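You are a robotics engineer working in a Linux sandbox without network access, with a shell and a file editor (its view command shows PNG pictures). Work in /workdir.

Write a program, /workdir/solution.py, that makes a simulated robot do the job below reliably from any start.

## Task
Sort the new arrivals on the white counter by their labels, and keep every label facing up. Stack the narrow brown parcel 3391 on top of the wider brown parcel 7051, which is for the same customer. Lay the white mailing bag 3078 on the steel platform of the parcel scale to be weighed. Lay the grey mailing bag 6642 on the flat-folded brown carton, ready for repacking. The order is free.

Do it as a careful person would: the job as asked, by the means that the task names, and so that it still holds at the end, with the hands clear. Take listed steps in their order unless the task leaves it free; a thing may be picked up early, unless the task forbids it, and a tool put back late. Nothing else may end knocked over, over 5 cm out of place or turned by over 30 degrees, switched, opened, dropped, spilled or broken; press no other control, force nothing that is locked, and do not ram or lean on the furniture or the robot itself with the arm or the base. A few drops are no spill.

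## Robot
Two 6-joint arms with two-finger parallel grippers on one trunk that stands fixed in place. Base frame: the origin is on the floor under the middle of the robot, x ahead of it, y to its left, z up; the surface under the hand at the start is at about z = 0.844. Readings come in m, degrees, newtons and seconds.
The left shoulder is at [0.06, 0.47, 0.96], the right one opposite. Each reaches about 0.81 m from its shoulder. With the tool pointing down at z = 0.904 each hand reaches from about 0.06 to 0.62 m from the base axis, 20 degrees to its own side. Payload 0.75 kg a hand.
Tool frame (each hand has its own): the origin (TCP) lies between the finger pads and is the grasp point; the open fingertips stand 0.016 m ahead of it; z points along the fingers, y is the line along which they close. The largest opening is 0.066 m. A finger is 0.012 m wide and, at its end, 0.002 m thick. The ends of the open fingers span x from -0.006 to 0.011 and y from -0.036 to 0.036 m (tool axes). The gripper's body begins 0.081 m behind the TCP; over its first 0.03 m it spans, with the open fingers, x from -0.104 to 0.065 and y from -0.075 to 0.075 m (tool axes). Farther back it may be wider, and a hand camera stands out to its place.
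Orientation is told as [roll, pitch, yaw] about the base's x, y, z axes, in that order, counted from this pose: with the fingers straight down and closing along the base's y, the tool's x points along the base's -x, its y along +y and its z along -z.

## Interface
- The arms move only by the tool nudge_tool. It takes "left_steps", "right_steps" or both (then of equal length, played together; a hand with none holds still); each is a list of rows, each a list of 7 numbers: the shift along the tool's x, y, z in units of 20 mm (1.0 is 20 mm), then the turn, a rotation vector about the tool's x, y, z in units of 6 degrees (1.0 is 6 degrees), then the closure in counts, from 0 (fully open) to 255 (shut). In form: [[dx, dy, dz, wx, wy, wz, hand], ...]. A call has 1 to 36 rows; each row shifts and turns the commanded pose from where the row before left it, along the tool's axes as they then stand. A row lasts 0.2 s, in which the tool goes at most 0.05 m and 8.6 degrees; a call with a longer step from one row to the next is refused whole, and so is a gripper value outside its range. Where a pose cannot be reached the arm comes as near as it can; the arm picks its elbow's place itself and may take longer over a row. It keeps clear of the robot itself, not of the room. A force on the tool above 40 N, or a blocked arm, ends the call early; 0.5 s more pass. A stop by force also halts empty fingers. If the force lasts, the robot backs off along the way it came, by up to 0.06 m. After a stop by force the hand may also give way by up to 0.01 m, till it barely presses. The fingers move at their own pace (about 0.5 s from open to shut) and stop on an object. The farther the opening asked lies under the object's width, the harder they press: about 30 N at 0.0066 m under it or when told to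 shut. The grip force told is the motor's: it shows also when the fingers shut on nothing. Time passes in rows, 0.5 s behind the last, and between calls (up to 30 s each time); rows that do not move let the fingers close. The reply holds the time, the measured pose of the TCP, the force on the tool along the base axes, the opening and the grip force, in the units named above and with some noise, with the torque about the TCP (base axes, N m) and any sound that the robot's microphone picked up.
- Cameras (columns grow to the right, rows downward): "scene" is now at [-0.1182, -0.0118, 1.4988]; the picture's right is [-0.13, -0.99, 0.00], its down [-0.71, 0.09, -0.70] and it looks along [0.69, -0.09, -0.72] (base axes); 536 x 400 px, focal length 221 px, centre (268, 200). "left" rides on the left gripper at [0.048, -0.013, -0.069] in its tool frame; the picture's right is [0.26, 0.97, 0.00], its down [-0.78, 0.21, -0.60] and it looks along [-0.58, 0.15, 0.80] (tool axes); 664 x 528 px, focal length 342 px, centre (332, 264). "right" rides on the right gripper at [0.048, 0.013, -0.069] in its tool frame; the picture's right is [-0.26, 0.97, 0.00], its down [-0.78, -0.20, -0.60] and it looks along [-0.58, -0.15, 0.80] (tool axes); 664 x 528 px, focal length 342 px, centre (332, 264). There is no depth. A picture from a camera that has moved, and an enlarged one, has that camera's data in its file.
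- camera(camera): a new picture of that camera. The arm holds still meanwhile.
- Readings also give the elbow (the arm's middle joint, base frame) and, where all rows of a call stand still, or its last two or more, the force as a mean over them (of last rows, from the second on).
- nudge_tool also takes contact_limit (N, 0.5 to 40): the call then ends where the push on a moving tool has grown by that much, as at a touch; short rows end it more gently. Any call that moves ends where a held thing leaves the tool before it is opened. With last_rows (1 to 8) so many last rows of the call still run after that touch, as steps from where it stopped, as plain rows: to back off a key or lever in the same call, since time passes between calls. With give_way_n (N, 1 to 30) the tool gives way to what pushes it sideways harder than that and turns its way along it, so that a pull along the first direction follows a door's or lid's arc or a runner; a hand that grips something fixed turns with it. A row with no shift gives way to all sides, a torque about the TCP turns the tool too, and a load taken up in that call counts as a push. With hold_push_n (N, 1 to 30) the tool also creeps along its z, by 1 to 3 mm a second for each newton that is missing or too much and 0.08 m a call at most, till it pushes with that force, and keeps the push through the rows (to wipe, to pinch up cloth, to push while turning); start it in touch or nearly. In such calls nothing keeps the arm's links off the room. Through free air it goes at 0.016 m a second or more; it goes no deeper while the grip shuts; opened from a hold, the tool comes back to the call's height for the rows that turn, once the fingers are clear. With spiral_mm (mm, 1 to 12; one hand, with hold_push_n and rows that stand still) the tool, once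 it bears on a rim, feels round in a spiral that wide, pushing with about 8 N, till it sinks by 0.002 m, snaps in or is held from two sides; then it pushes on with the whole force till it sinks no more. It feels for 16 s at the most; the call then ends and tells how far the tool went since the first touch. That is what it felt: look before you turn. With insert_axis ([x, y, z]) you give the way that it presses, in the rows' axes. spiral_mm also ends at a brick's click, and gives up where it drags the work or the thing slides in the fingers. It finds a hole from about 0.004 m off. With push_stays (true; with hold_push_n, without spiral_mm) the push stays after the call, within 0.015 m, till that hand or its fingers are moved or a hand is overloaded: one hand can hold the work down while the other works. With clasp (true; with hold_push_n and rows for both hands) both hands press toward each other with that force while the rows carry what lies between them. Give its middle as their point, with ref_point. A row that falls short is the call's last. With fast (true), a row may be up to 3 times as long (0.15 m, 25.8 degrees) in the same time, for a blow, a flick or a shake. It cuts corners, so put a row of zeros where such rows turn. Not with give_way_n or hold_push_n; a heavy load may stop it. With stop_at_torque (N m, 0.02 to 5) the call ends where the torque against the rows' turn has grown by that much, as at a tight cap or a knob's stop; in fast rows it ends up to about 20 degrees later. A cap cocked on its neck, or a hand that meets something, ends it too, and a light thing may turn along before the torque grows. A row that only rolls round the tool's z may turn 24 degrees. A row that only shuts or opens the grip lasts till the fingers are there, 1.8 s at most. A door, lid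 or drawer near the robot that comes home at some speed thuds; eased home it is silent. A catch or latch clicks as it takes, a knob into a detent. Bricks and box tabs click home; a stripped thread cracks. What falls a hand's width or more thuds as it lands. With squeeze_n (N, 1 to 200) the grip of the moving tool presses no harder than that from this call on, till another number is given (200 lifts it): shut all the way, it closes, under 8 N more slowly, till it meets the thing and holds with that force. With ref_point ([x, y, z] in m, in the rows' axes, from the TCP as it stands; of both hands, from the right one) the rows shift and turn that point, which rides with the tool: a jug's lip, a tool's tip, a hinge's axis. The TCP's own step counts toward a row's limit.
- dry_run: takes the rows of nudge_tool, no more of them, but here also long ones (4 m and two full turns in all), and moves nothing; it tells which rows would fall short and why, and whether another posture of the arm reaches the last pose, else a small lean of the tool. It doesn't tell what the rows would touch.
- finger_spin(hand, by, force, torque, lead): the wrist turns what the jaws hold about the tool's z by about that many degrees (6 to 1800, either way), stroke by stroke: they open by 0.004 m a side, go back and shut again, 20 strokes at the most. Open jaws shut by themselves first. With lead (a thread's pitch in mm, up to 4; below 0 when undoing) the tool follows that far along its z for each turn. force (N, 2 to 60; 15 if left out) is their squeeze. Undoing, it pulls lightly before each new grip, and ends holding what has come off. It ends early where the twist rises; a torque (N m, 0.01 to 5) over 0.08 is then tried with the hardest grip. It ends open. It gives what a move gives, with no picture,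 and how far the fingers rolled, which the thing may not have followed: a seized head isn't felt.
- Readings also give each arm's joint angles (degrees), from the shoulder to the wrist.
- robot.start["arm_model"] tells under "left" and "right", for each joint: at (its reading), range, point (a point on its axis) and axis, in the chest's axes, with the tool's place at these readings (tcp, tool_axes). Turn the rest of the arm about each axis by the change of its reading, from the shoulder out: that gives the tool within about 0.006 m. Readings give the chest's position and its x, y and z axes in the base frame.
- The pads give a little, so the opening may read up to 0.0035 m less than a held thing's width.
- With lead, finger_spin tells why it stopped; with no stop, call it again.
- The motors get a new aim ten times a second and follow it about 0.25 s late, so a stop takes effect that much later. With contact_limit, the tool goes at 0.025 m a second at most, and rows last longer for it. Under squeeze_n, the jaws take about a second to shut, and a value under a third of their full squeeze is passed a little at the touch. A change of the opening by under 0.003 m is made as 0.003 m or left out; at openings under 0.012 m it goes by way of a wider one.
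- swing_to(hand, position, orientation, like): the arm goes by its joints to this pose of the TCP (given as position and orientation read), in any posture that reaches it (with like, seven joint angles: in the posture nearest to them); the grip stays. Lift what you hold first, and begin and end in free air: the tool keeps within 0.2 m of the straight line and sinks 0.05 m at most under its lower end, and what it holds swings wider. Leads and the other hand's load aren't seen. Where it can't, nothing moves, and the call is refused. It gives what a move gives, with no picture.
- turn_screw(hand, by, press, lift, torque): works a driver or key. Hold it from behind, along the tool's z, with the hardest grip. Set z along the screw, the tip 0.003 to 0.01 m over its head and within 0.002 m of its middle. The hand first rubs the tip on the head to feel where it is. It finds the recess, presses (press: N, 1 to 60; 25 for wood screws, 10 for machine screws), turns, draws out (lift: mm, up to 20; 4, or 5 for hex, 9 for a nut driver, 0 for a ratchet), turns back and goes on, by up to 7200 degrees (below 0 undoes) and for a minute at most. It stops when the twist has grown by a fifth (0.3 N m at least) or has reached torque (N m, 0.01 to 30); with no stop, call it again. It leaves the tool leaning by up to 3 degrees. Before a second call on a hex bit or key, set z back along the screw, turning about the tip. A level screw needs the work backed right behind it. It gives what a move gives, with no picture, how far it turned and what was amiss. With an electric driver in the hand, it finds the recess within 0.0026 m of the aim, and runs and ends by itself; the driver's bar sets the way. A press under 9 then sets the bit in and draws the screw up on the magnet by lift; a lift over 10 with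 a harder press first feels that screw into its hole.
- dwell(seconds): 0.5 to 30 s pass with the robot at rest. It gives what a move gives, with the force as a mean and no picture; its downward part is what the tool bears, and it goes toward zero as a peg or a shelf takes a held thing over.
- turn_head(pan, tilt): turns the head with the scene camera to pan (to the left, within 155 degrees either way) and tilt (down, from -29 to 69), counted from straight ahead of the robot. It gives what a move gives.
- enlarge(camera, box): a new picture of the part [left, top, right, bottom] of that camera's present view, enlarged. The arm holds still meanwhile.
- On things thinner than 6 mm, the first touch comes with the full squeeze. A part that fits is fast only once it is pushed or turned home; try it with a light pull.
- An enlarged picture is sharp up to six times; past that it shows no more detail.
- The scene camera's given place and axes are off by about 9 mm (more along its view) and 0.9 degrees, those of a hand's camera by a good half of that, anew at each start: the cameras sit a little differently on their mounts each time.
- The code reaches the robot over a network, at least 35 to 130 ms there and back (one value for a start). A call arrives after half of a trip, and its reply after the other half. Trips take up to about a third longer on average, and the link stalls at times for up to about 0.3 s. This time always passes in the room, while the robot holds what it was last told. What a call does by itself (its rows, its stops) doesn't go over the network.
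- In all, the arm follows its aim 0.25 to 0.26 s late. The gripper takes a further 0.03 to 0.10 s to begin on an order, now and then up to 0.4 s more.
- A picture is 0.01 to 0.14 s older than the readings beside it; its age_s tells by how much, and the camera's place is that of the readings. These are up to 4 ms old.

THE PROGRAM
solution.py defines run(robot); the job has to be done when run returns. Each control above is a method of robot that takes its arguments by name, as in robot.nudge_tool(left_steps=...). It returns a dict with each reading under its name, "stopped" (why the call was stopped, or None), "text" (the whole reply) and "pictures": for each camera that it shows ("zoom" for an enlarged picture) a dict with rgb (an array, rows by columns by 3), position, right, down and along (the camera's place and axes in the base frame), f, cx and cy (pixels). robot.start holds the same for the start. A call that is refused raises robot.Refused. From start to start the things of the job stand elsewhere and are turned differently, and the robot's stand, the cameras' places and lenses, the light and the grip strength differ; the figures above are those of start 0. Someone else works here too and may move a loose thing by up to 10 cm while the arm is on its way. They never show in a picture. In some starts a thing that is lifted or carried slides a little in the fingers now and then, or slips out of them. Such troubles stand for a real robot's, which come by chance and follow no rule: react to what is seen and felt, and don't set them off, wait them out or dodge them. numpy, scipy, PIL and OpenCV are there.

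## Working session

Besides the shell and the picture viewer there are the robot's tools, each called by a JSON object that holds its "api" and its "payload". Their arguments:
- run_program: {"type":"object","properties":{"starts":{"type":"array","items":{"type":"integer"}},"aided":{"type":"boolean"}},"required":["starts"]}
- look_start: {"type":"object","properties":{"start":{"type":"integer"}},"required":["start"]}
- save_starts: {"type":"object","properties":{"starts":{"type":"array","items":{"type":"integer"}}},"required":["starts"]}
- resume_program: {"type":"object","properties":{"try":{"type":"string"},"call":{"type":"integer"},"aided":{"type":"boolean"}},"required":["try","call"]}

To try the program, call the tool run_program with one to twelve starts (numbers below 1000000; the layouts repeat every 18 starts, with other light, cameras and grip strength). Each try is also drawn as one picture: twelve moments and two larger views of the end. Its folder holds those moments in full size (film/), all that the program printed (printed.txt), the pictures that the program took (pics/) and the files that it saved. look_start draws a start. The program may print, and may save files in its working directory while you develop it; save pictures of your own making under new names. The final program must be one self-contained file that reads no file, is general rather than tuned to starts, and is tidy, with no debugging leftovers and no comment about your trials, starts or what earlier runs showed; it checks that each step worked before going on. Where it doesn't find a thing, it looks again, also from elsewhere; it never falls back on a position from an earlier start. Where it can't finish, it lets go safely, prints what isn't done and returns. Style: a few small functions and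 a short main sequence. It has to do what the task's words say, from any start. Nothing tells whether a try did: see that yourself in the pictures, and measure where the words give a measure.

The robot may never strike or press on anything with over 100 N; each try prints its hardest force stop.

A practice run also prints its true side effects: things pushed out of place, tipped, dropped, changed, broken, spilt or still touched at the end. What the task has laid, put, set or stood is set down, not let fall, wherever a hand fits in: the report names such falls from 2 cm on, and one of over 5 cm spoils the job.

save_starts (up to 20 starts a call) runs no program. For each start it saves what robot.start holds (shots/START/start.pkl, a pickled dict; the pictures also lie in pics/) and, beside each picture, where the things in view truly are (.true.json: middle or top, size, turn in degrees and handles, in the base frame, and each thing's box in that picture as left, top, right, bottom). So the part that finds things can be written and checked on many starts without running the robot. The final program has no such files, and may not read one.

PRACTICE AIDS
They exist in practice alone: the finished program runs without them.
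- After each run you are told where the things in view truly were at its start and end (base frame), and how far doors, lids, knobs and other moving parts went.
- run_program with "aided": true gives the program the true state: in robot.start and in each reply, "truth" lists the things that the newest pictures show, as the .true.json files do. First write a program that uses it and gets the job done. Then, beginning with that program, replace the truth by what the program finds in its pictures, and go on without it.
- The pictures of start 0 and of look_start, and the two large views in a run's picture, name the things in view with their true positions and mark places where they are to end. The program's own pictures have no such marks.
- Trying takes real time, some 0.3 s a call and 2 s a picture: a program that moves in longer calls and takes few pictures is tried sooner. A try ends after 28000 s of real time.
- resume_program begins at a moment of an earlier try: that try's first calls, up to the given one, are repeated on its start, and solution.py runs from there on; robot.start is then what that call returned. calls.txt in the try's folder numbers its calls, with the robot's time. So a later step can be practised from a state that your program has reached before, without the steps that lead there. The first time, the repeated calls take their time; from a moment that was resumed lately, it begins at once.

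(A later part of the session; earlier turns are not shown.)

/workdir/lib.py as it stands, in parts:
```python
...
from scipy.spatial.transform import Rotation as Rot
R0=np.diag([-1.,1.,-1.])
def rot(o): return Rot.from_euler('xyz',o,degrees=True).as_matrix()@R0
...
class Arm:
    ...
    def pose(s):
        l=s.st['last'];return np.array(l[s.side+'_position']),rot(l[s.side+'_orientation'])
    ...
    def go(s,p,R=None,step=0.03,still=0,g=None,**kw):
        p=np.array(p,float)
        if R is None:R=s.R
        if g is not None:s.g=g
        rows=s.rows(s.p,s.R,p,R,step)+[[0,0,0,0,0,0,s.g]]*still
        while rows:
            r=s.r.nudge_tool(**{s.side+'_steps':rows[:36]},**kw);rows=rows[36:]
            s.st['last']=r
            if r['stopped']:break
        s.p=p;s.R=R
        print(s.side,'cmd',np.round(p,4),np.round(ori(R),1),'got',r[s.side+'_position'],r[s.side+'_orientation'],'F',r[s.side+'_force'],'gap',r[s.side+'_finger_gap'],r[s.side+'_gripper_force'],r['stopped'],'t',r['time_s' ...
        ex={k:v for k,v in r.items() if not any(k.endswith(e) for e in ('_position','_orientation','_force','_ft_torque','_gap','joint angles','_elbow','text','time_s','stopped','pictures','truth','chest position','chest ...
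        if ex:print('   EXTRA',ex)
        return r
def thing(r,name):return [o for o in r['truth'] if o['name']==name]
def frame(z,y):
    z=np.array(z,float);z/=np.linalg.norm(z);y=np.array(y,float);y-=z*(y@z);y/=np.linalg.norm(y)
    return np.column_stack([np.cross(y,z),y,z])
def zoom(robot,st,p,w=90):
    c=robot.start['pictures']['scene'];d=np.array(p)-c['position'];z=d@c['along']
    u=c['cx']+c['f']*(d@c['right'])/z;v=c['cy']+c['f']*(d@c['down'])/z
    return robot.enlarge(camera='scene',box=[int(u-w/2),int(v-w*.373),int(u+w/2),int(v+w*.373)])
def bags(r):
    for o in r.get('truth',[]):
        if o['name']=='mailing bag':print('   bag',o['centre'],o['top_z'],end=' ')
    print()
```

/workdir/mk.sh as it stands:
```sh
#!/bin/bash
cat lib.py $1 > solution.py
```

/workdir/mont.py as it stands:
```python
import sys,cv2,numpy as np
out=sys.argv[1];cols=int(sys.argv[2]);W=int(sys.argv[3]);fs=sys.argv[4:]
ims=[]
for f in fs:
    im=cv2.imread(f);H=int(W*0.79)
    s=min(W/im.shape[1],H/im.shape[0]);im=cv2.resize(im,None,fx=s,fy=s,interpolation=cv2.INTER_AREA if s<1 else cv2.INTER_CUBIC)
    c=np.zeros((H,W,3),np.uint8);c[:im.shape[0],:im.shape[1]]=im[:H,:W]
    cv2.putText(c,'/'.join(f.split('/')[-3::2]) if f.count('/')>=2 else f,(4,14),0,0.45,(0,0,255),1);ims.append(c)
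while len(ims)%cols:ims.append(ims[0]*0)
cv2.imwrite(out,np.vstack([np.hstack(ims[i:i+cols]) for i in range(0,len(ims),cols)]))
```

{"api": "run_program", "payload": {"starts": [1,7,12], "aided": true}}

```text
start 1: the program ran to its end; ended at 40 s after 26 calls; force stops 0; side effects: none; picture: runs/005_start1/film.png
truly, at the start (base frame, m): parcel middle [0.466, 0.11, 0.881], turned -46.0 degrees; parcel middle [0.679, 0.057, 0.891], turned -68.0 degrees; mailing bag middle [0.624, 0.299, 0.854]; scale platform top [0.399, 0.33, 0.888], turned -90.0 degrees; mailing bag middle [0.638, -0.232, 0.855]; flat-folded carton middle [0.396, -0.331, 0.847], turned -77.0 degrees; scale tare key middle [0.254, 0.25, 0.877], slid to -0.0 (shut 0.0, open 0.002); parcel scale middle [0.37, 0.33, 0.866], turned -90.0 degrees; scale power switch middle [0.255, 0.415, 0.879], turned to 12.0 degrees (shut -12.0, open 12.0)
truly, at the end (base frame, m): parcel middle [0.466, 0.11, 0.881], turned -46.0 degrees; parcel middle [0.679, 0.057, 0.891], turned -68.0 degrees; mailing bag middle [0.62, 0.292, 0.856]; scale platform top [0.399, 0.33, 0.888], turned -90.0 degrees; mailing bag middle [0.42, -0.333, 0.887]; flat-folded carton middle [0.396, -0.331, 0.847], turned -77.0 degrees; scale power switch middle [0.255, 0.415, 0.879], turned to 12.0 degrees (shut -12.0, open 12.0); parcel scale middle [0.37, 0.33, 0.866], turned -90.0 degrees; scale tare key middle [0.254, 0.25, 0.877], slid to -0.0 (shut 0.0, open 0.002)
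truly, parts that move: scale tare key slides from 0 (shut) to 2 (open) mm: -0 at the start, -0 to -0 on the way, -0 at the end; scale power switch turns from -12 (shut) to 12 (open) degrees: 12 at the start, 12 to 12 on the way, 12 at the end
876    bag [0.638, -0.232, 0.855] 0.869 
left cmd [0.399 0.33  1.044] [  0. -15.   0.] got [0.4028, 0.3291, 1.0388] [-0.6, -14.3, 0.2] F [13.6, -5.7, 4.1] gap 0.0 22.7 None t 12.5
left cmd [0.399 0.33  0.918] [  0. -15.   0.] got [0.4001, 0.3273, 0.9233] [-1.1, -15.4, 0.5] F [4.0, -0.4, 7.6] gap 0.0 23.1 None t 14.9
left cmd [0.399 0.33  0.918] [  0. -15.   0.] got [0.3998, 0.3275, 0.9223] [-1.1, -15.2, 0.4] F [-0.7, 0.4, 2.6] gap 0.0659 0.0 None t 16.1
left cmd [0.399 0.33  1.068] [  0. -15.   0.] got [0.3994, 0.3308, 1.0557] [0.0, -13.2, 0.2] F [-0.1, -0.6, -8.6] gap 0.0659 0.1 None t 18.0
left cmd [0.3 0.5 1.1] [  0. -15.   0.] got [0.303, 0.5008, 1.0981] [-1.1, -14.8, 0.2] F [10.1, 1.2, 7.4] gap 0.0659 0.1 None t 19.6
   bag [0.62, 0.292, 0.856] 0.876    bag [0.638, -0.232, 0.855] 0.869 
right cmd [ 0.608 -0.232  0.95 ] [  0.  -18.5  63.4] got [0.6062, -0.2296, 0.9519] [0.6, -18.6, 63.1] F [-21.5, -6.2, -3.3] gap 0.035 0.0 None t 22.5
right cmd [ 0.638 -0.232  0.89 ] [  0.  -18.5  63.4] got [0.6343, -0.2293, 0.8907] [0.8, -18.4, 63.1] F [-28.4, -8.4, -0.8] gap 0.035 0.1 None t 23.9
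right cmd [ 0.638 -0.232  0.85 ] [  0.  -18.5  63.4] got [0.6406, -0.2264, 0.8652] [-0.2, -20.0, 63.3] F [20.6, 5.6, 16.0] gap 0.0349 0.0 None t 25.7
right cmd [ 0.638 -0.232  0.85 ] [  0.  -18.5  63.4] got [0.6412, -0.2265, 0.8657] [-0.4, -20.3, 63.6] F [-17.3, -6.1, 8.4] gap 0.0012 23.8 None t 27.3
   bag [0.62, 0.292, 0.856] 0.876    bag [0.642, -0.233, 0.866] 0.923 
right cmd [ 0.608 -0.232  1.   ] [  0.  -18.5  63.4] got [0.611, -0.232, 0.9732] [2.4, -17.1, 62.6] F [-2.3, -1.6, -9.5] gap 0.0006 21.8 None t 29.7
   bag [0.62, 0.292, 0.856] 0.876    bag [0.623, -0.239, 0.919] 0.978 
right cmd [ 0.396 -0.331  1.006] [  0.  -18.5  63.4] got [0.3986, -0.3295, 0.9989] [1.5, -18.0, 63.1] F [13.9, 5.1, 0.7] gap 0.0007 22.2 None t 32.4
right cmd [ 0.396 -0.331  0.88 ] [  0.  -18.5  63.4] got [0.3986, -0.3289, 0.8884] [-0.2, -19.6, 63.4] F [3.0, 0.1, 7.0] gap 0.0008 22.6 None t 34.8
right cmd [ 0.396 -0.331  0.88 ] [  0.  -18.5  63.4] got [0.3991, -0.3287, 0.8882] [-0.3, -19.7, 63.5] F [4.0, 0.9, 0.5] gap 0.0659 0.0 None t 36.7
right cmd [ 0.396 -0.331  1.03 ] [  0.  -18.5  63.4] got [0.3952, -0.3309, 1.0195] [1.5, -18.2, 63.1] F [1.3, 1.2, -7.9] gap 0.066 0.0 None t 38.5
right cmd [ 0.3 -0.5  1.1] [  0.  -18.5  63.4] got [0.3008, -0.5006, 1.0895] [1.6, -19.2, 62.9] F [0.7, 0.2, -7.0] gap 0.066 0.1 None t 40.1
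   bag [0.62, 0.292, 0.856] 0.876    bag [0.42, -0.333, 0.887] 0.961

start 7: the program ran to its end; ended at 40 s after 28 calls; force stops 0; side effects: none; picture: runs/005_start7/film.png
truly, at the start (base frame, m): parcel middle [0.403, 0.067, 0.881], turned -96.0 degrees; parcel middle [0.655, 0.071, 0.891], turned 1.0 degrees; mailing bag middle [0.624, 0.299, 0.854]; scale platform top [0.399, 0.33, 0.888], turned -90.0 degrees; mailing bag middle [0.638, -0.232, 0.855]; flat-folded carton middle [0.392, -0.323, 0.847], turned -94.0 degrees; scale tare key middle [0.254, 0.25, 0.877], slid to -0.0 (shut 0.0, open 0.002); parcel scale middle [0.37, 0.33, 0.866], turned -90.0 degrees; scale power switch middle [0.255, 0.415, 0.879], turned to 12.0 degrees (shut -12.0, open 12.0)
truly, at the end (base frame, m): parcel middle [0.403, 0.067, 0.881], turned -96.0 degrees; parcel middle [0.655, 0.071, 0.891], turned 1.0 degrees; mailing bag middle [0.391, 0.345, 0.914]; scale platform top [0.399, 0.33, 0.888], turned -90.0 degrees; mailing bag middle [0.371, -0.296, 0.881]; flat-folded carton middle [0.392, -0.323, 0.847], turned -94.0 degrees; scale power switch middle [0.255, 0.415, 0.879], turned to 12.0 degrees (shut -12.0, open 12.0); parcel scale middle [0.37, 0.33, 0.866], turned -90.0 degrees; scale tare key middle [0.254, 0.25, 0.877], slid to -0.0 (shut 0.0, open 0.002)
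truly, parts that move: scale tare key slides from 0 (shut) to 2 (open) mm: -0 at the start, -0 to -0 on the way, -0 at the end; scale power switch turns from -12 (shut) to 12 (open) degrees: 12 at the start, 12 to 12 on the way, 12 at the end
one t 13.9
left cmd [0.329 0.33  0.913] [  0.  -11.3 -90. ] got [0.3337, 0.33, 0.9161] [0.5, -12.1, -89.9] F [8.1, -1.2, 8.5] gap 0.0151 29.3 None t 15.3
left cmd [0.329 0.33  0.913] [  0.  -11.3 -90. ] got [0.333, 0.3289, 0.9153] [0.5, -12.1, -90.0] F [2.8, 0.1, 4.8] gap 0.066 0.1 None t 16.4
left cmd [0.329 0.33  1.063] [  0.  -11.3 -90. ] got [0.3289, 0.3303, 1.055] [-1.4, -11.5, -89.8] F [-0.5, -0.9, -8.8] gap 0.066 0.1 None t 18.0
left cmd [0.3 0.5 1.1] [  0.  -11.3 -90. ] got [0.2996, 0.5001, 1.0919] [-1.2, -12.6, -89.7] F [0.0, -0.3, -8.4] gap 0.066 0.0 None t 19.4
   bag [0.391, 0.345, 0.914] 0.958    bag [0.638, -0.232, 0.855] 0.869 
right cmd [ 0.556 -0.232  0.97 ] [  0.  -11.3  90. ] got [0.5537, -0.2327, 0.9695] [0.3, -11.8, 89.5] F [-27.0, -10.0, -9.2] gap 0.066 0.0 None t 22.6
right cmd [ 0.576 -0.232  0.92 ] [  0.  -11.3  90. ] got [0.5726, -0.2301, 0.921] [0.9, -11.5, 89.7] F [-26.7, -10.2, -3.2] gap 0.066 0.0 None t 23.8
right cmd [ 0.576 -0.232  0.858] [  0.  -11.3  90. ] got [0.5775, -0.2286, 0.8653] [-0.2, -12.0, 89.9] F [6.6, 2.7, 7.2] gap 0.066 0.0 None t 25.8
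right cmd [ 0.576 -0.232  0.858] [  0.  -11.3  90. ] got [0.5796, -0.2292, 0.8656] [-0.7, -12.5, 89.8] F [7.1, 1.9, 8.7] gap 0.0124 29.5 None t 27.6
   bag [0.391, 0.345, 0.914] 0.958    bag [0.62, -0.23, 0.861] 0.901 
right cmd [ 0.576 -0.232  0.98 ] [  0.  -11.3  90. ] got [0.5746, -0.232, 0.9679] [1.4, -11.5, 89.7] F [-23.8, -8.1, -10.7] gap 0.0122 28.9 None t 29.7
right cmd [ 0.476 -0.232  0.98 ] [  0.  -11.3  90. ] got [0.4773, -0.2335, 0.9641] [2.0, -11.0, 89.6] F [22.3, 9.5, 2.2] gap 0.012 28.8 None t 31.3
   bag [0.391, 0.345, 0.914] 0.958    bag [0.507, -0.222, 0.906] 0.974 
right cmd [ 0.342 -0.323  0.93 ] [  0.  -11.3  90. ] got [0.3438, -0.3203, 0.9247] [1.1, -11.6, 90.0] F [14.3, 5.9, 0.7] gap 0.0108 23.7 None t 33.7
right cmd [ 0.322 -0.323  0.875] [  0.  -11.3  90. ] got [0.3264, -0.3215, 0.8817] [-0.9, -12.3, 90.1] F [3.4, 0.6, 9.2] gap 0.0019 12.3 None t 35.1
right cmd [ 0.322 -0.323  0.875] [  0.  -11.3  90. ] got [0.3253, -0.3217, 0.8812] [-0.8, -12.3, 90.2] F [-0.2, -1.4, -0.3] gap 0.066 0.1 None t 36.7
right cmd [ 0.322 -0.323  1.025] [  0.  -11.3  90. ] got [0.3203, -0.3217, 1.0136] [1.3, -11.5, 90.0] F [0.6, 1.7, -9.6] gap 0.066 0.0 None t 38.3
right cmd [ 0.3 -0.5  1.1] [  0.  -11.3  90. ] got [0.2985, -0.4954, 1.0907] [0.7, -12.5, 89.9] F [-2.8, 2.7, -10.0] gap 0.066 0.0 None t 39.9
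   bag [0.391, 0.345, 0.914] 0.958    bag [0.371, -0.296, 0.881] 0.929

start 12: the program ran to its end; ended at 44 s after 26 calls; force stops 0; side effects: none; picture: runs/005_start12/film.png
truly, at the start (base frame, m): parcel middle [0.321, 0.046, 0.881], turned 17.0 degrees; parcel middle [0.575, 0.01, 0.891], turned -125.0 degrees; mailing bag middle [0.624, 0.248, 0.854]; scale platform top [0.399, 0.28, 0.888], turned -90.0 degrees; mailing bag middle [0.638, -0.282, 0.855]; flat-folded carton middle [0.412, -0.315, 0.847], turned 95.0 degrees; scale tare key middle [0.254, 0.2, 0.877], slid to -0.0 (shut 0.0, open 0.002); parcel scale middle [0.37, 0.28, 0.866], turned -90.0 degrees; scale power switch middle [0.255, 0.365, 0.879], turned to 12.0 degrees (shut -12.0, open 12.0)
truly, at the end (base frame, m): parcel middle [0.321, 0.046, 0.881], turned 17.0 degrees; parcel middle [0.575, 0.01, 0.891], turned -125.0 degrees; mailing bag middle [0.402, 0.285, 0.913]; scale platform top [0.399, 0.28, 0.888], turned -90.0 degrees; mailing bag middle [0.637, -0.294, 0.858]; flat-folded carton middle [0.412, -0.315, 0.847], turned 95.0 degrees; scale power switch middle [0.255, 0.365, 0.879], turned to 12.0 degrees (shut -12.0, open 12.0); parcel scale middle [0.37, 0.28, 0.866], turned -90.0 degrees; scale tare key middle [0.254, 0.2, 0.877], slid to -0.0 (shut 0.0, open 0.002)
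truly, parts that move: scale tare key slides from 0 (shut) to 2 (open) mm: -0 at the start, -0 to -0 on the way, -0 at the end; scale power switch turns from -12 (shut) to 12 (open) degrees: 12 at the start, 12 to 12 on the way, 12 at the end
256, 0.921] 0.975    bag [0.638, -0.282, 0.855] 0.869 
left cmd [0.399 0.28  1.044] [  0.  -18.5 -63.4] got [0.4017, 0.2792, 1.0366] [-1.4, -17.9, -62.9] F [13.8, -4.3, 3.6] gap 0.0008 22.9 None t 13.7
left cmd [0.399 0.28  0.918] [  0.  -18.5 -63.4] got [0.4003, 0.2792, 0.9258] [0.0, -19.4, -63.1] F [2.5, 0.5, 7.4] gap 0.0008 22.9 None t 16.1
left cmd [0.399 0.28  0.918] [  0.  -18.5 -63.4] got [0.3996, 0.2785, 0.9229] [-0.1, -19.3, -63.3] F [3.2, 0.1, 5.5] gap 0.0655 0.0 None t 17.4
left cmd [0.399 0.28  1.068] [  0.  -18.5 -63.4] got [0.3981, 0.28, 1.0564] [-1.3, -18.0, -63.1] F [0.3, -1.7, -7.9] gap 0.066 0.1 None t 19.2
left cmd [0.3 0.5 1.1] [  0.  -18.5 -63.4] got [0.3022, 0.5007, 1.0953] [-0.7, -19.3, -63.0] F [9.9, 2.0, 5.0] gap 0.066 0.0 None t 21.0
   bag [0.402, 0.285, 0.913] 0.947    bag [0.638, -0.282, 0.855] 0.869 
right cmd [ 0.608 -0.282  0.95 ] [  0. -15.   0.] got [0.6037, -0.2813, 0.9499] [0.6, -14.1, 0.0] F [-21.2, -7.5, -3.8] gap 0.0247 0.0 None t 23.8
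right cmd [ 0.638 -0.282  0.89 ] [  0. -15.   0.] got [0.6339, -0.279, 0.8896] [0.6, -14.2, 0.0] F [-22.5, -7.8, -0.7] gap 0.0247 0.1 None t 25.2
right cmd [ 0.638 -0.282  0.848] [  0. -15.   0.] got [0.6415, -0.2775, 0.865] [1.1, -16.2, 0.2] F [9.0, 3.7, 15.7] gap 0.0247 0.0 None t 27.0
right cmd [ 0.638 -0.282  0.848] [  0. -15.   0.] got [0.6419, -0.2764, 0.8645] [1.3, -16.4, -0.3] F [-4.5, -0.2, 12.3] gap 0.0013 1.8 None t 32.5
   bag [0.402, 0.285, 0.913] 0.947    bag [0.644, -0.291, 0.858] 0.889 
right cmd [ 0.608 -0.282  1.   ] [  0. -15.   0.] got [0.6094, -0.2837, 0.9726] [-0.3, -12.2, -0.4] F [1.7, -0.1, -8.3] gap 0.0008 0.0 None t 34.8
   bag [0.402, 0.285, 0.913] 0.947    bag [0.637, -0.294, 0.858] 0.886 
right cmd [ 0.412 -0.315  1.006] [  0. -15.   0.] got [0.4142, -0.3143, 0.998] [0.1, -13.4, -0.2] F [15.1, 7.1, 2.6] gap 0.0008 0.1 None t 37.0
right cmd [ 0.412 -0.315  0.88 ] [  0. -15.   0.] got [0.4132, -0.313, 0.8863] [1.0, -15.2, -0.5] F [1.2, 0.2, 7.1] gap 0.0008 0.0 None t 39.4
right cmd [ 0.412 -0.315  0.88 ] [  0. -15.   0.] got [0.4129, -0.3127, 0.8846] [0.9, -15.2, -0.3] F [0.4, -0.6, 5.0] gap 0.066 0.0 None t 40.5
right cmd [ 0.412 -0.315  1.03 ] [  0. -15.   0.] got [0.412, -0.3145, 1.0177] [-0.2, -13.4, 0.1] F [1.6, 0.9, -7.8] gap 0.066 0.1 None t 42.3
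right cmd [ 0.3 -0.5  1.1] [  0. -15.   0.] got [0.3033, -0.4997, 1.0953] [1.0, -14.4, -0.1] F [9.7, -1.0, 3.5] gap 0.066 0.1 None t 44.1
   bag [0.402, 0.285, 0.913] 0.947    bag [0.637, -0.294, 0.858] 0.886
```

```bash
cd /workdir; python3 mont.py v/a.png 6 320 $(for D in $(ls -d runs/* | tail -3); do ls $D/pics/*zoom.png; done); for D in $(ls -d runs/* | tail -3); do grep -v "gap 0.06" $D/printed.txt | sed 's/cmd \(\[[^]]*\]\) \[[^]]*\]/\1/' | cut -c1-150 | grep -E "gap 0.0[0-2]|gap 0.0 " | sed -n '1p;3p;5p;7p;9p'; done
```

```text
left [0.624 0.299 0.85 ] got [0.6287, 0.2974, 0.8632] [-1.2, -16.3, 0.3] F [13.0, -5.1, 12.1] gap 0.0 22.9 None t 7.7
left [0.399 0.33  1.044] got [0.4028, 0.3291, 1.0388] [-0.6, -14.3, 0.2] F [13.6, -5.7, 4.1] gap 0.0 22.7 None t 12.5
right [ 0.638 -0.232  0.85 ] got [0.6412, -0.2265, 0.8657] [-0.4, -20.3, 63.6] F [-17.3, -6.1, 8.4] gap 0.0012 23.8 None t 27.3
right [ 0.396 -0.331  1.006] got [0.3986, -0.3295, 0.9989] [1.5, -18.0, 63.1] F [13.9, 5.1, 0.7] gap 0.0007 22.2 None t 32.4
left [0.624 0.248 0.85 ] got [0.6289, 0.2451, 0.8667] [0.5, -20.5, -63.4] F [-9.4, 3.7, 10.3] gap 0.0013 23.1 None t 9.0
left [0.399 0.28  1.044] got [0.4017, 0.2792, 1.0366] [-1.4, -17.9, -62.9] F [13.8, -4.3, 3.6] gap 0.0008 22.9 None t 13.7
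right [ 0.608 -0.282  0.95 ] got [0.6037, -0.2813, 0.9499] [0.6, -14.1, 0.0] F [-21.2, -7.5, -3.8] gap 0.0247 0.0 None t 23.8
right [ 0.638 -0.282  0.848] got [0.6415, -0.2775, 0.865] [1.1, -16.2, 0.2] F [9.0, 3.7, 15.7] gap 0.0247 0.0 None t 27.0
right [ 0.608 -0.282  1.   ] got [0.6094, -0.2837, 0.9726] [-0.3, -12.2, -0.4] F [1.7, -0.1, -8.3] gap 0.0008 0.0 None t 34.8
left [0.565 0.299 0.858] got [0.5673, 0.2955, 0.8661] [0.8, -12.3, -89.9] F [6.1, -0.4, 8.6] gap 0.0166 32.7 None t 7.8
left [0.465 0.299 1.018] got [0.467, 0.2982, 1.0063] [-1.7, -11.5, -89.9] F [18.7, -5.1, 3.6] gap 0.0149 28.3 None t 11.8
left [0.329 0.33  0.913] got [0.3337, 0.33, 0.9161] [0.5, -12.1, -89.9] F [8.1, -1.2, 8.5] gap 0.0151 29.3 None t 15.3
right [ 0.576 -0.232  0.98 ] got [0.5746, -0.232, 0.9679] [1.4, -11.5, 89.7] F [-23.8, -8.1, -10.7] gap 0.0122 28.9 None t 29.7
right [ 0.342 -0.323  0.93 ] got [0.3438, -0.3203, 0.9247] [1.1, -11.6, 90.0] F [14.3, 5.9, 0.7] gap 0.0108 23.7 None t 33.7
```

View /workdir/v/a.png

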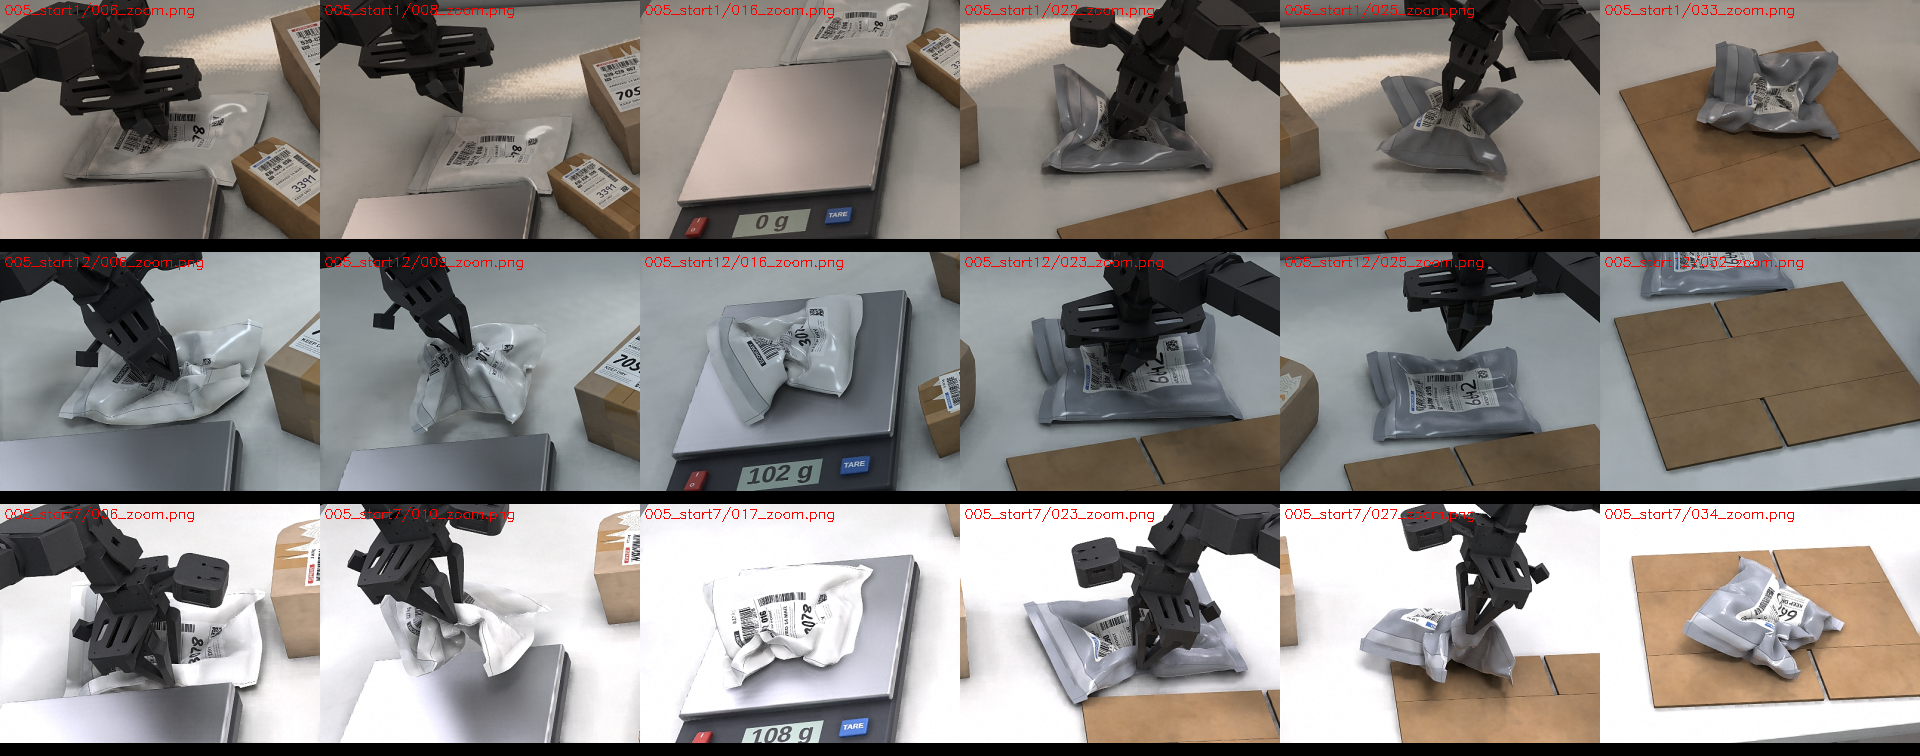

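```bash
cd /workdir; python3 - <<'EOF'
s=open('lib.py').read()
s=s.replace("R0=np.diag","def print(*a,**k):\n    import builtins\n    with open('log.txt','a') as f:builtins.print(*a,**k,file=f)\nR0=np.diag",1)
s=s.replace("'t',r['time_s'])","'t',r['time_s'],'q',np.round(r[s.side+'_joint angles']).astype(int))")
open('lib.py','w').write(s)
EOF
cat > p2.py <<'EOF'
def cnt(gap):return int(round(255*(1-gap/0.066)))
Z=np.array([0,0,1.])
def scoop(robot,st,A,e,n,goal,gz,th,under,sgn,L):
    n=np.array(n,float);e=np.array([e[0],e[1],0.844]);t=np.radians(th)
    z=n*np.sin(t)-Z*np.cos(t);up=n*np.cos(t)+Z*np.sin(t)
    R=frame(z,up*sgn)
    tcp=lambda tip,gap=0.066:tip-z*0.016+up*(gap/2+0.002)
    A.go(tcp(e-n*0.03+Z*0.12),R,step=0.04,g=0)
    A.go(tcp(e-n*0.015+Z*0.03),step=0.02)
    A.go(tcp(e-n*0.015-Z*0.003),step=0.01)
    A.go(tcp(e+n*under-Z*0.003),step=0.008)
    bags(zoom(robot,st,e+n*0.05));robot.camera(camera=A.side)
    A.go(A.p,g=255)
    bags(zoom(robot,st,e+n*0.05))
    h=gz-0.844
    A.go(A.p+n*0.02+Z*(h+L*0.6),step=0.02)
    g=np.array([goal[0],goal[1],gz])
    A.go(g-n*(L/2-0.08)+Z*(L*0.6),step=0.02)
    bags(zoom(robot,st,g+Z*0.04,w=130))
    A.go(g-n*(L/2-0.02)+Z*0.03,step=0.015)
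    A.go(A.p,g=cnt(0.035))
    A.go(A.p-n*0.05,step=0.015)
    A.go(A.p+[0,0,0.15],step=0.03)
    A.go([0.35,0.55*np.sign(e[1]),1.12],step=0.045)
    bags(zoom(robot,st,g,w=120))
def run(robot):
    st={'last':robot.start}
    L=Arm(robot,'left',st);R=Arm(robot,'right',st)
    b=sorted(thing(robot.start,'mailing bag'),key=lambda o:o['centre'][1])
    g,w=np.array(b[0]['centre']),np.array(b[1]['centre'])
    ca=thing(robot.start,'flat-folded carton')[0]['centre'];pl=thing(robot.start,'scale platform')[0]['top']
    k=round(ca[0]*1000)
    th,under={396:(45,0.015),392:(30,0.01),412:(50,0.03)}[k]
    scoop(robot,st,L,w+[0.005,0.108,0],[0,-1,0],pl,0.888,th,under,-1,0.22)
    scoop(robot,st,R,g+[-0.077,0,0],[1,0,0],ca,0.85,th,under,-1,0.165)
EOF
./mk.sh p2.py
```

```text
(no output)
```

{"api": "run_program", "payload": {"starts": [1,7,12], "aided": true}}

```text
start 1: the program ran to its end; ended at 46 s after 34 calls; force stops 0; side effects: none; picture: runs/006_start1/film.png
truly, at the start (base frame, m): parcel middle [0.466, 0.11, 0.881], turned -46.0 degrees; parcel middle [0.679, 0.057, 0.891], turned -68.0 degrees; mailing bag middle [0.624, 0.299, 0.854]; scale platform top [0.399, 0.33, 0.888], turned -90.0 degrees; mailing bag middle [0.638, -0.232, 0.855]; flat-folded carton middle [0.396, -0.331, 0.847], turned -77.0 degrees; scale tare key middle [0.254, 0.25, 0.877], slid to -0.0 (shut 0.0, open 0.002); parcel scale middle [0.37, 0.33, 0.866], turned -90.0 degrees; scale power switch middle [0.255, 0.415, 0.879], turned to 12.0 degrees (shut -12.0, open 12.0)
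truly, at the end (base frame, m): parcel middle [0.466, 0.11, 0.881], turned -46.0 degrees; parcel middle [0.679, 0.057, 0.891], turned -68.0 degrees; mailing bag middle [0.467, 0.414, 0.921]; scale platform top [0.399, 0.33, 0.888], turned -90.0 degrees; mailing bag middle [0.369, -0.32, 0.878]; flat-folded carton middle [0.337, -0.344, 0.847], turned -81.0 degrees; scale power switch middle [0.255, 0.415, 0.879], turned to 12.0 degrees (shut -12.0, open 12.0); parcel scale middle [0.37, 0.33, 0.866], turned -90.0 degrees; scale tare key middle [0.254, 0.25, 0.877], slid to -0.0 (shut 0.0, open 0.002)
truly, parts that move: scale tare key slides from 0 (shut) to 2 (open) mm: -0 at the start, -0 to -0 on the way, -0 at the end; scale power switch turns from -12 (shut) to 12 (open) degrees: 12 at the start, 12 to 12 on the way, 12 at the end

start 7: the program ran to its end; ended at 44 s after 34 calls; force stops 1, the hardest at 55 N; side effects: none; picture: runs/006_start7/film.png
truly, at the start (base frame, m): parcel middle [0.403, 0.067, 0.881], turned -96.0 degrees; parcel middle [0.655, 0.071, 0.891], turned 1.0 degrees; mailing bag middle [0.624, 0.299, 0.854]; scale platform top [0.399, 0.33, 0.888], turned -90.0 degrees; mailing bag middle [0.638, -0.232, 0.855]; flat-folded carton middle [0.392, -0.323, 0.847], turned -94.0 degrees; scale tare key middle [0.254, 0.25, 0.877], slid to -0.0 (shut 0.0, open 0.002); parcel scale middle [0.37, 0.33, 0.866], turned -90.0 degrees; scale power switch middle [0.255, 0.415, 0.879], turned to 12.0 degrees (shut -12.0, open 12.0)
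truly, at the end (base frame, m): parcel middle [0.403, 0.067, 0.881], turned -96.0 degrees; parcel middle [0.655, 0.071, 0.891], turned 1.0 degrees; mailing bag middle [0.633, 0.303, 0.864]; scale platform top [0.399, 0.33, 0.888], turned -90.0 degrees; mailing bag middle [0.345, -0.306, 0.879]; flat-folded carton middle [0.392, -0.323, 0.847], turned -94.0 degrees; scale power switch middle [0.255, 0.415, 0.879], turned to 12.0 degrees (shut -12.0, open 12.0); parcel scale middle [0.37, 0.33, 0.866], turned -90.0 degrees; scale tare key middle [0.254, 0.25, 0.877], slid to -0.0 (shut 0.0, open 0.002)
truly, parts that move: scale tare key slides from 0 (shut) to 2 (open) mm: -0 at the start, -0 to -0 on the way, -0 at the end; scale power switch turns from -12 (shut) to 12 (open) degrees: 12 at the start, 12 to 12 on the way, 12 at the end

start 12: the program ran to its end; ended at 45 s after 34 calls; force stops 0; side effects: none; picture: runs/006_start12/film.png
truly, at the start (base frame, m): parcel middle [0.321, 0.046, 0.881], turned 17.0 degrees; parcel middle [0.575, 0.01, 0.891], turned -125.0 degrees; mailing bag middle [0.624, 0.248, 0.854]; scale platform top [0.399, 0.28, 0.888], turned -90.0 degrees; mailing bag middle [0.638, -0.282, 0.855]; flat-folded carton middle [0.412, -0.315, 0.847], turned 95.0 degrees; scale tare key middle [0.254, 0.2, 0.877], slid to -0.0 (shut 0.0, open 0.002); parcel scale middle [0.37, 0.28, 0.866], turned -90.0 degrees; scale power switch middle [0.255, 0.365, 0.879], turned to 12.0 degrees (shut -12.0, open 12.0)
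truly, at the end (base frame, m): parcel middle [0.321, 0.046, 0.881], turned 17.0 degrees; parcel middle [0.575, 0.01, 0.891], turned -125.0 degrees; mailing bag middle [0.43, 0.373, 0.935]; scale platform top [0.399, 0.28, 0.888], turned -90.0 degrees; mailing bag middle [0.434, -0.304, 0.878]; flat-folded carton middle [0.447, -0.296, 0.847], turned 86.0 degrees; scale power switch middle [0.255, 0.365, 0.879], turned to 12.0 degrees (shut -12.0, open 12.0); parcel scale middle [0.37, 0.28, 0.866], turned -90.0 degrees; scale tare key middle [0.254, 0.2, 0.877], slid to -0.0 (shut 0.0, open 0.002)
truly, parts that move: scale tare key slides from 0 (shut) to 2 (open) mm: -0 at the start, -0 to -0 on the way, -0 at the end; scale power switch turns from -12 (shut) to 12 (open) degrees: 12 at the start, 12 to 12 on the way, 12 at the end
```

```bash
cd /workdir; python3 mont.py v/a.png 6 320 $(for D in $(ls -d runs/* | tail -3); do ls $D/pics/*zoom.png; done); D=$(ls -d runs/* | tail -3|head -1); sed 's/cmd \(\[[^]]*\]\) \[[^]]*\]/\1/' $D/log.txt | tr -s ' '
```

```text
left [0.629 0.4236 1.0001] got [0.6283, 0.4227, 0.9975] [-45.4, 0.5, 0.2] F [-25.7, -5.0, -4.2] gap 0.066 0.2 None t 3.3 q [-10 57 0 21 47 106 3]
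left [0.629 0.4086 0.9101] got [0.6269, 0.4082, 0.8947] [-46.2, 1.9, 0.3] F [28.7, 4.9, 0.1] gap 0.066 0.0 None t 4.9 q [ -8 55 0 44 45 91 -11]
left [0.629 0.4086 0.8771] got [0.6291, 0.4074, 0.8799] [-45.9, 0.2, 0.3] F [4.1, 0.5, 5.2] gap 0.066 0.0 None t 6.3 q [ -8 56 0 46 45 87 -14]
left [0.629 0.3786 0.8771] got [0.6312, 0.3968, 0.8764] [-45.5, 0.5, 1.8] F [20.7, 8.4, 2.1] gap 0.0659 0.0 None t 7.7 q [ -7 55 0 48 46 85 -13]
 bag [0.624, 0.299, 0.854] 0.866 bag [0.638, -0.232, 0.855] 0.869 
left [0.629 0.3786 0.8771] got [0.6276, 0.3782, 0.874] [-45.8, 0.7, 0.3] F [1.9, 0.2, 2.8] gap 0.0 31.9 None t 9.2 q [ -5 55 0 49 46 84 -13]
 bag [0.623, 0.296, 0.856] 0.884 bag [0.638, -0.232, 0.855] 0.869 
left [0.629 0.3586 1.0531] got [0.6284, 0.3644, 1.0226] [-45.6, 0.7, 0.4] F [-17.4, -1.2, -3.2] gap 0.0 32.7 None t 11.6 q [ -4 57 0 16 47 105 11]
 EXTRA {'left hand out of reach, approached as far as the arm can': 'row 8 (row 8: the arm is stretched; short by 0.007 m and 0.0 degrees)'}
left [0.399 0.36 1.02 ] got [0.3989, 0.3619, 0.9878] [-45.8, 1.4, -0.2] F [16.4, 1.4, 0.6] gap 0.0 31.9 None t 14.6 q [ -6 3 0 113 47 77 -22]
 bag [0.474, 0.342, 0.956] 1.026 bag [0.638, -0.232, 0.855] 0.869 
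left [0.399 0.42 0.918] got [0.4005, 0.4167, 0.9017] [-46.5, -0.6, 0.3] F [1.1, -1.6, 15.6] gap 0.0 33.1 None t 17.0 q [-15 13 0 118 48 71 -41]
left [0.399 0.42 0.918] got [0.4041, 0.4137, 0.9101] [-48.1, -1.4, 1.4] F [0.6, -2.8, 23.5] gap 0.0318 0.0 None t 18.2 q [-15 12 0 118 50 72 -41]
left [0.399 0.47 0.918] got [0.3947, 0.4666, 0.8925] [-46.1, 0.3, 0.2] F [-12.9, -7.0, 0.7] gap 0.0351 0.4 None t 19.6 q [-23 16 0 116 43 75 -44]
left [0.399 0.47 1.068] got [0.3958, 0.4723, 1.0299] [-46.5, 1.8, -0.1] F [-1.4, -1.2, -9.3] gap 0.035 0.0 None t 21.4 q [-23 5 0 102 41 96 -27]
left [0.35 0.55 1.12] got [0.35, 0.5525, 1.0819] [-47.3, 1.6, 0.2] F [-1.5, -2.2, -9.7] gap 0.035 0.1 None t 22.6 q [-38 3 0 94 38 112 -32]
 bag [0.467, 0.414, 0.921] 0.964 bag [0.638, -0.232, 0.855] 0.869 
right [ 0.5444 -0.232 1.0001] got [0.5426, -0.2295, 1.0059] [-45.0, -1.0, 89.5] F [0.9, 2.6, 6.1] gap 0.066 0.0 None t 26.4 q [ 35 14 0 93 -39 40 -31]
right [ 0.5594 -0.232 0.9101] got [0.5584, -0.2298, 0.9179] [-45.2, -0.8, 89.8] F [1.1, 2.2, 5.9] gap 0.066 0.0 None t 28.0 q [ 34 23 0 98 -52 29 -16]
right [ 0.5594 -0.232 0.8771] got [0.5603, -0.2287, 0.8841] [-45.2, -0.7, 89.8] F [1.4, 3.1, 5.8] gap 0.066 0.0 None t 29.4 q [ 34 27 0 99 -60 27 -7]
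right [ 0.5894 -0.232 0.8771] got [0.5858, -0.2281, 0.8811] [-44.9, -0.5, 90.1] F [-18.3, -9.6, 7.4] gap 0.066 0.0 None t 30.8 q [ 32 30 0 93 -55 27 -14]
 bag [0.467, 0.414, 0.921] 0.964 bag [0.645, -0.235, 0.855] 0.868 
right [ 0.5894 -0.232 0.8771] got [0.5876, -0.2307, 0.878] [-44.7, -0.4, 90.1] F [-9.8, -6.7, 5.1] gap 0.0009 33.1 None t 32.3 q [ 32 31 0 93 -55 26 -14]
 bag [0.467, 0.414, 0.921] 0.964 bag [0.649, -0.237, 0.863] 0.891 
right [ 0.6094 -0.232 0.9821] got [0.6075, -0.2309, 0.9543] [-42.4, 0.7, 90.2] F [0.0, 0.7, -10.5] gap 0.0011 33.5 None t 34.2 q [ 30 28 0 81 -34 38 -40]
right [ 0.3935 -0.331 0.949 ] got [0.3947, -0.3301, 0.9436] [-44.3, -0.2, 89.8] F [12.4, 6.5, -2.2] gap 0.0008 33.1 None t 37.2 q [ 36 -11 0 138 -60 28 -6]
 bag [0.467, 0.414, 0.921] 0.964 bag [0.446, -0.32, 0.886] 0.95 
right [ 0.3335 -0.331 0.88 ] got [0.3357, -0.3263, 0.8865] [-45.7, -1.4, 90.0] F [4.1, 0.0, 6.0] gap 0.0013 32.5 None t 39.4 q [ 47 -9 0 152 -88 31 35]
right [ 0.3335 -0.331 0.88 ] got [0.3356, -0.3264, 0.8863] [-45.7, -1.3, 90.1] F [-2.1, -2.1, -0.9] gap 0.0347 0.0 None t 41.2 q [ 47 -9 0 152 -88 31 35]
right [ 0.2835 -0.331 0.88 ] got [0.2857, -0.3267, 0.8801] [-45.0, 0.1, 90.2] F [8.4, 9.9, -6.8] gap 0.0347 0.1 None t 42.6 q [ 60 -13 0 157 -79 38 36]
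right [ 0.2835 -0.331 1.03 ] got [0.2825, -0.3313, 1.0256] [-44.8, 0.5, 89.9] F [4.4, 2.0, -8.9] gap 0.0347 0.1 None t 44.5 q [ 60 -36 0 140 -45 60 -13]
right [ 0.35 -0.55 1.12] got [0.345, -0.5492, 1.1163] [-44.9, -0.7, 90.2] F [-5.4, 5.0, -8.1] gap 0.0347 0.1 None t 46.3 q [ -29 -37 0 123 25 56 -126]
 bag [0.467, 0.414, 0.921] 0.964 bag [0.369, -0.32, 0.878] 0.921 
```

View /workdir/v/a.png

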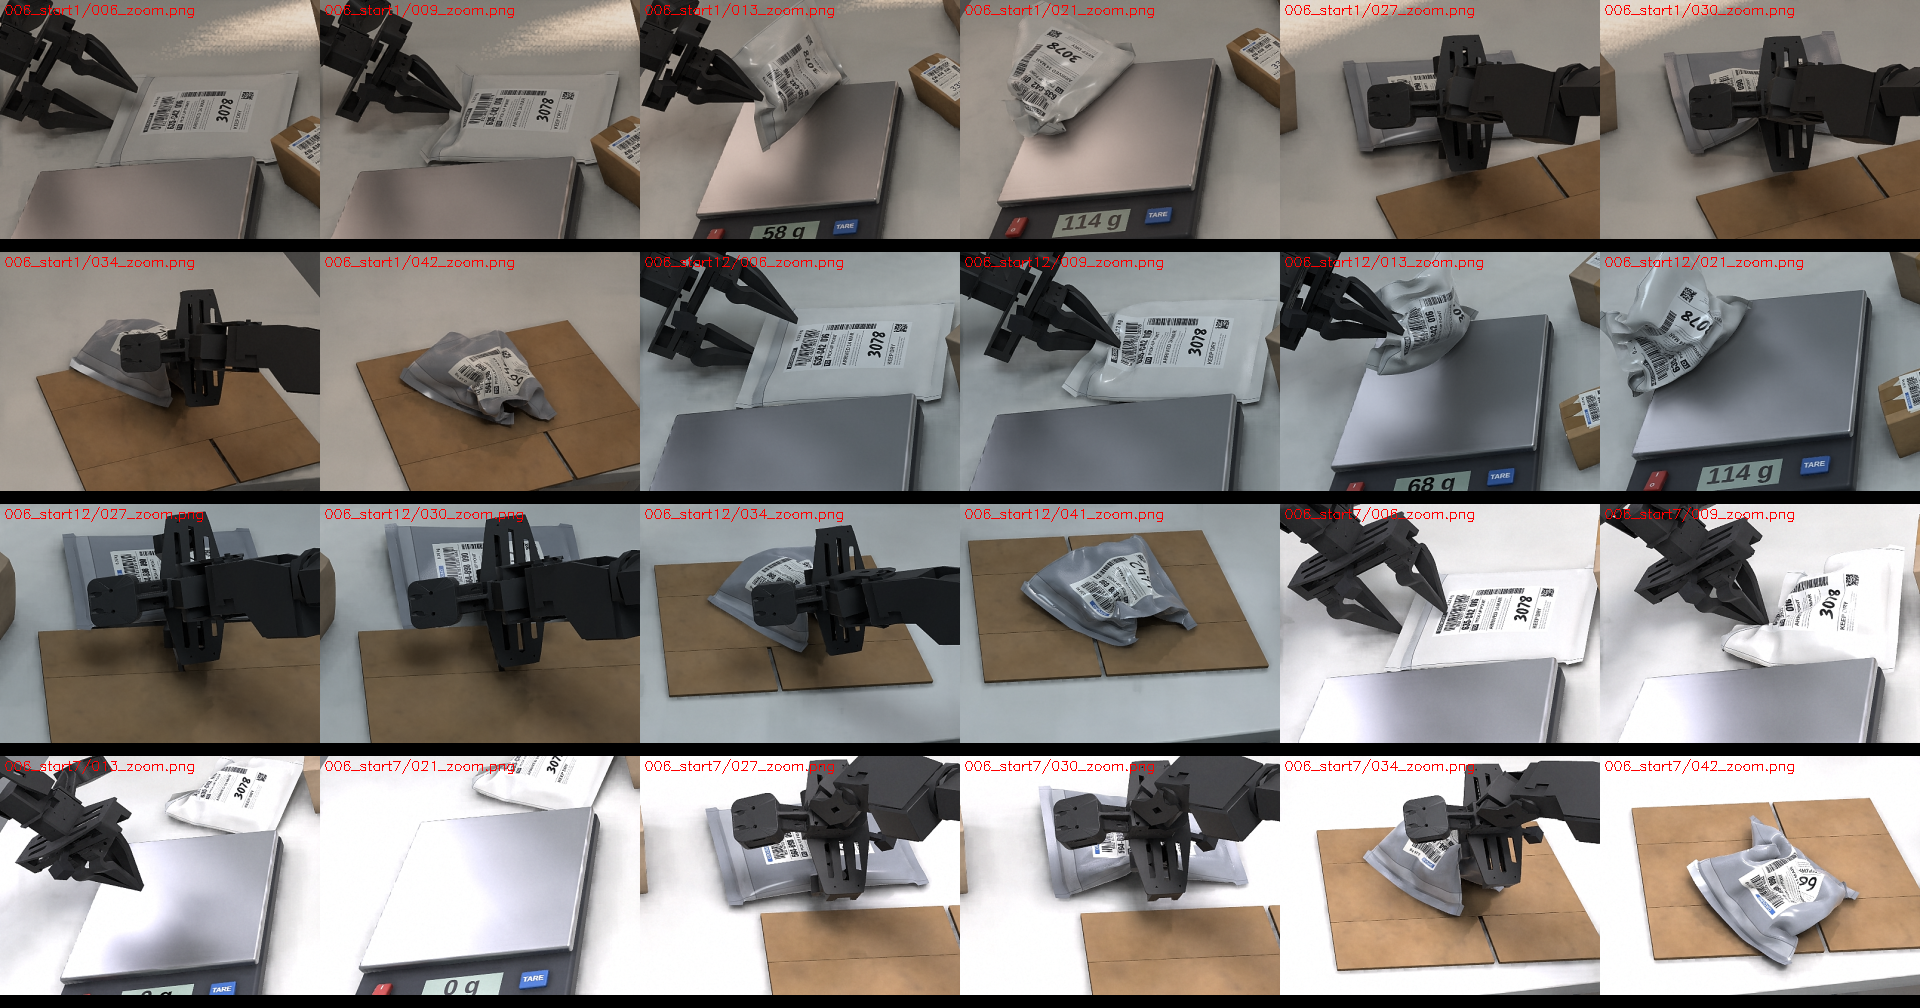

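```bash
cd /workdir; cat >> lib.py <<'EOF'
Z=np.array([0,0,1.])
def cnt(gap):return int(round(255*(1-gap/0.066)))
def reach(side,p,R):
    return np.linalg.norm(np.array(p)-0.2*R[:,2]-[0.06,0.47 if side=='left' else -0.47,0.96])
def settle(A,p,R=None,step=0.03,tol=0.004,**kw):
    p=np.array(p,float);A.go(p,R,step=step,**kw)
    for i in range(2):
        e=p-A.pose()[0]
        if np.linalg.norm(e)<tol:break
        A.go(A.p+e)
def lean(side,p,y,free=True,base=None):
    out=np.array(p)-[0.06,0.47 if side=='left' else -0.47,0];out[2]=0;out/=np.linalg.norm(out)
    y=np.array(y,float);d=np.cross(y,Z);d*=np.sign(d@out)
    for t in range(0,50,2):
        z=-Z*np.cos(np.radians(t))+d*np.sin(np.radians(t))
        R=frame(z if base is None else z+base,y)
        if reach(side,p,R)<0.58:break
    return R
EOF
cat > p2.py <<'EOF'
def finish(robot,st,A,g,name):
    A.go(A.p+[0,0,0.13],step=0.03)
    A.go([0.3,0.55*np.sign(g[1]),1.1],rot([0,0,0]),step=0.045)
    r=zoom(robot,st,g,w=110)
    o=min(thing(r,'mailing bag'),key=lambda o:np.linalg.norm(np.array(o['centre'])-g))
    c=np.array(o['corners']);print('RES',A.side,name,'off',np.round(np.array(o['centre'])-g,3),'top',round(o['top_z']-g[2],3),'area',round(cv2.contourArea(np.float32(c[:,:2])),4))
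def pinch(robot,st,A,c,g,y,gap,off,name):
    c=np.array([c[0]+off,c[1],0.86]);R=lean(A.side,c+Z*0.03,y)
    A.go(c+[-0.04,0,0.1],R,step=0.04,g=cnt(gap))
    A.go(c+Z*0.03,step=0.02);A.go(c-Z*0.012,step=0.008);A.go(A.p,g=255)
    h=g[2]-0.844
    A.go(c+[-0.04,0,0.11+h],step=0.02)
    A.go(g+[off,0,0.12],step=0.025)
    A.go(g+[off,0,0.012],step=0.012)
    A.go(A.p,g=0)
    finish(robot,st,A,g,name)
def edge(robot,st,A,c,g,out,gap,lift,tilt,name):
    e=np.array([c[0]-0.076-out+gap/2,c[1],0.86]);y=[1 if A.side=='left' else -1,0,0]
    R=lean(A.side,e+Z*0.05,y,base=np.array([np.tan(np.radians(tilt)),0,0]))
    e=e-R[:,2]*0.016-Z*0.016+Z*gap/2*np.sin(np.radians(tilt))
    A.go(e+[-0.03,0,0.12],R,step=0.04,g=cnt(gap))
    A.go(e+Z*0.06,step=0.02);A.go(e+Z*0.0,step=0.01);A.go(A.p,g=255)
    top=g[2]+0.016+lift
    settle(A,[e[0],e[1],top],step=0.015)
    A.go([g[0]-0.055,g[1],A.p[2]-0.01],step=0.015)
    A.go([g[0]-0.065,g[1],g[2]+0.028],step=0.012)
    A.go(A.p,g=cnt(0.05))
    finish(robot,st,A,g,name)
def run(robot):
    st={'last':robot.start}
    L=Arm(robot,'left',st);R=Arm(robot,'right',st)
    b=sorted(thing(robot.start,'mailing bag'),key=lambda o:o['centre'][1])
    g,w=np.array(b[0]['centre']),np.array(b[1]['centre'])
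    ca=np.array(thing(robot.start,'flat-folded carton')[0]['centre'])+Z*0.003;pl=np.array(thing(robot.start,'scale platform')[0]['top'])
    k=round(ca[0]*1000)
    for A,c,t in ((L,w,pl),(R,g,ca)):
        y=[1 if A.side=='left' else -1,0,0]
        if k==396:pinch(robot,st,A,c,t,y,0.066,0,'P short 66')
        if k==392:pinch(robot,st,A,c,t,[0,1,0],0.066,0,'P long 66')
        if k==412:pinch(robot,st,A,c,t,y,0.05,-0.035,'P short 50 near')
        if k==400:edge(robot,st,A,c,t,0.012,0.04,0.03,0,'E 40 lift3')
        if k==427:edge(robot,st,A,c,t,0.012,0.04,0.06,0,'E 40 lift6')
        if k==417:edge(robot,st,A,c,t,0.012,0.055,0.045,12,'E 55 lift4.5 tilt12')
EOF
./mk.sh p2.py
```

```text
(no output)
```

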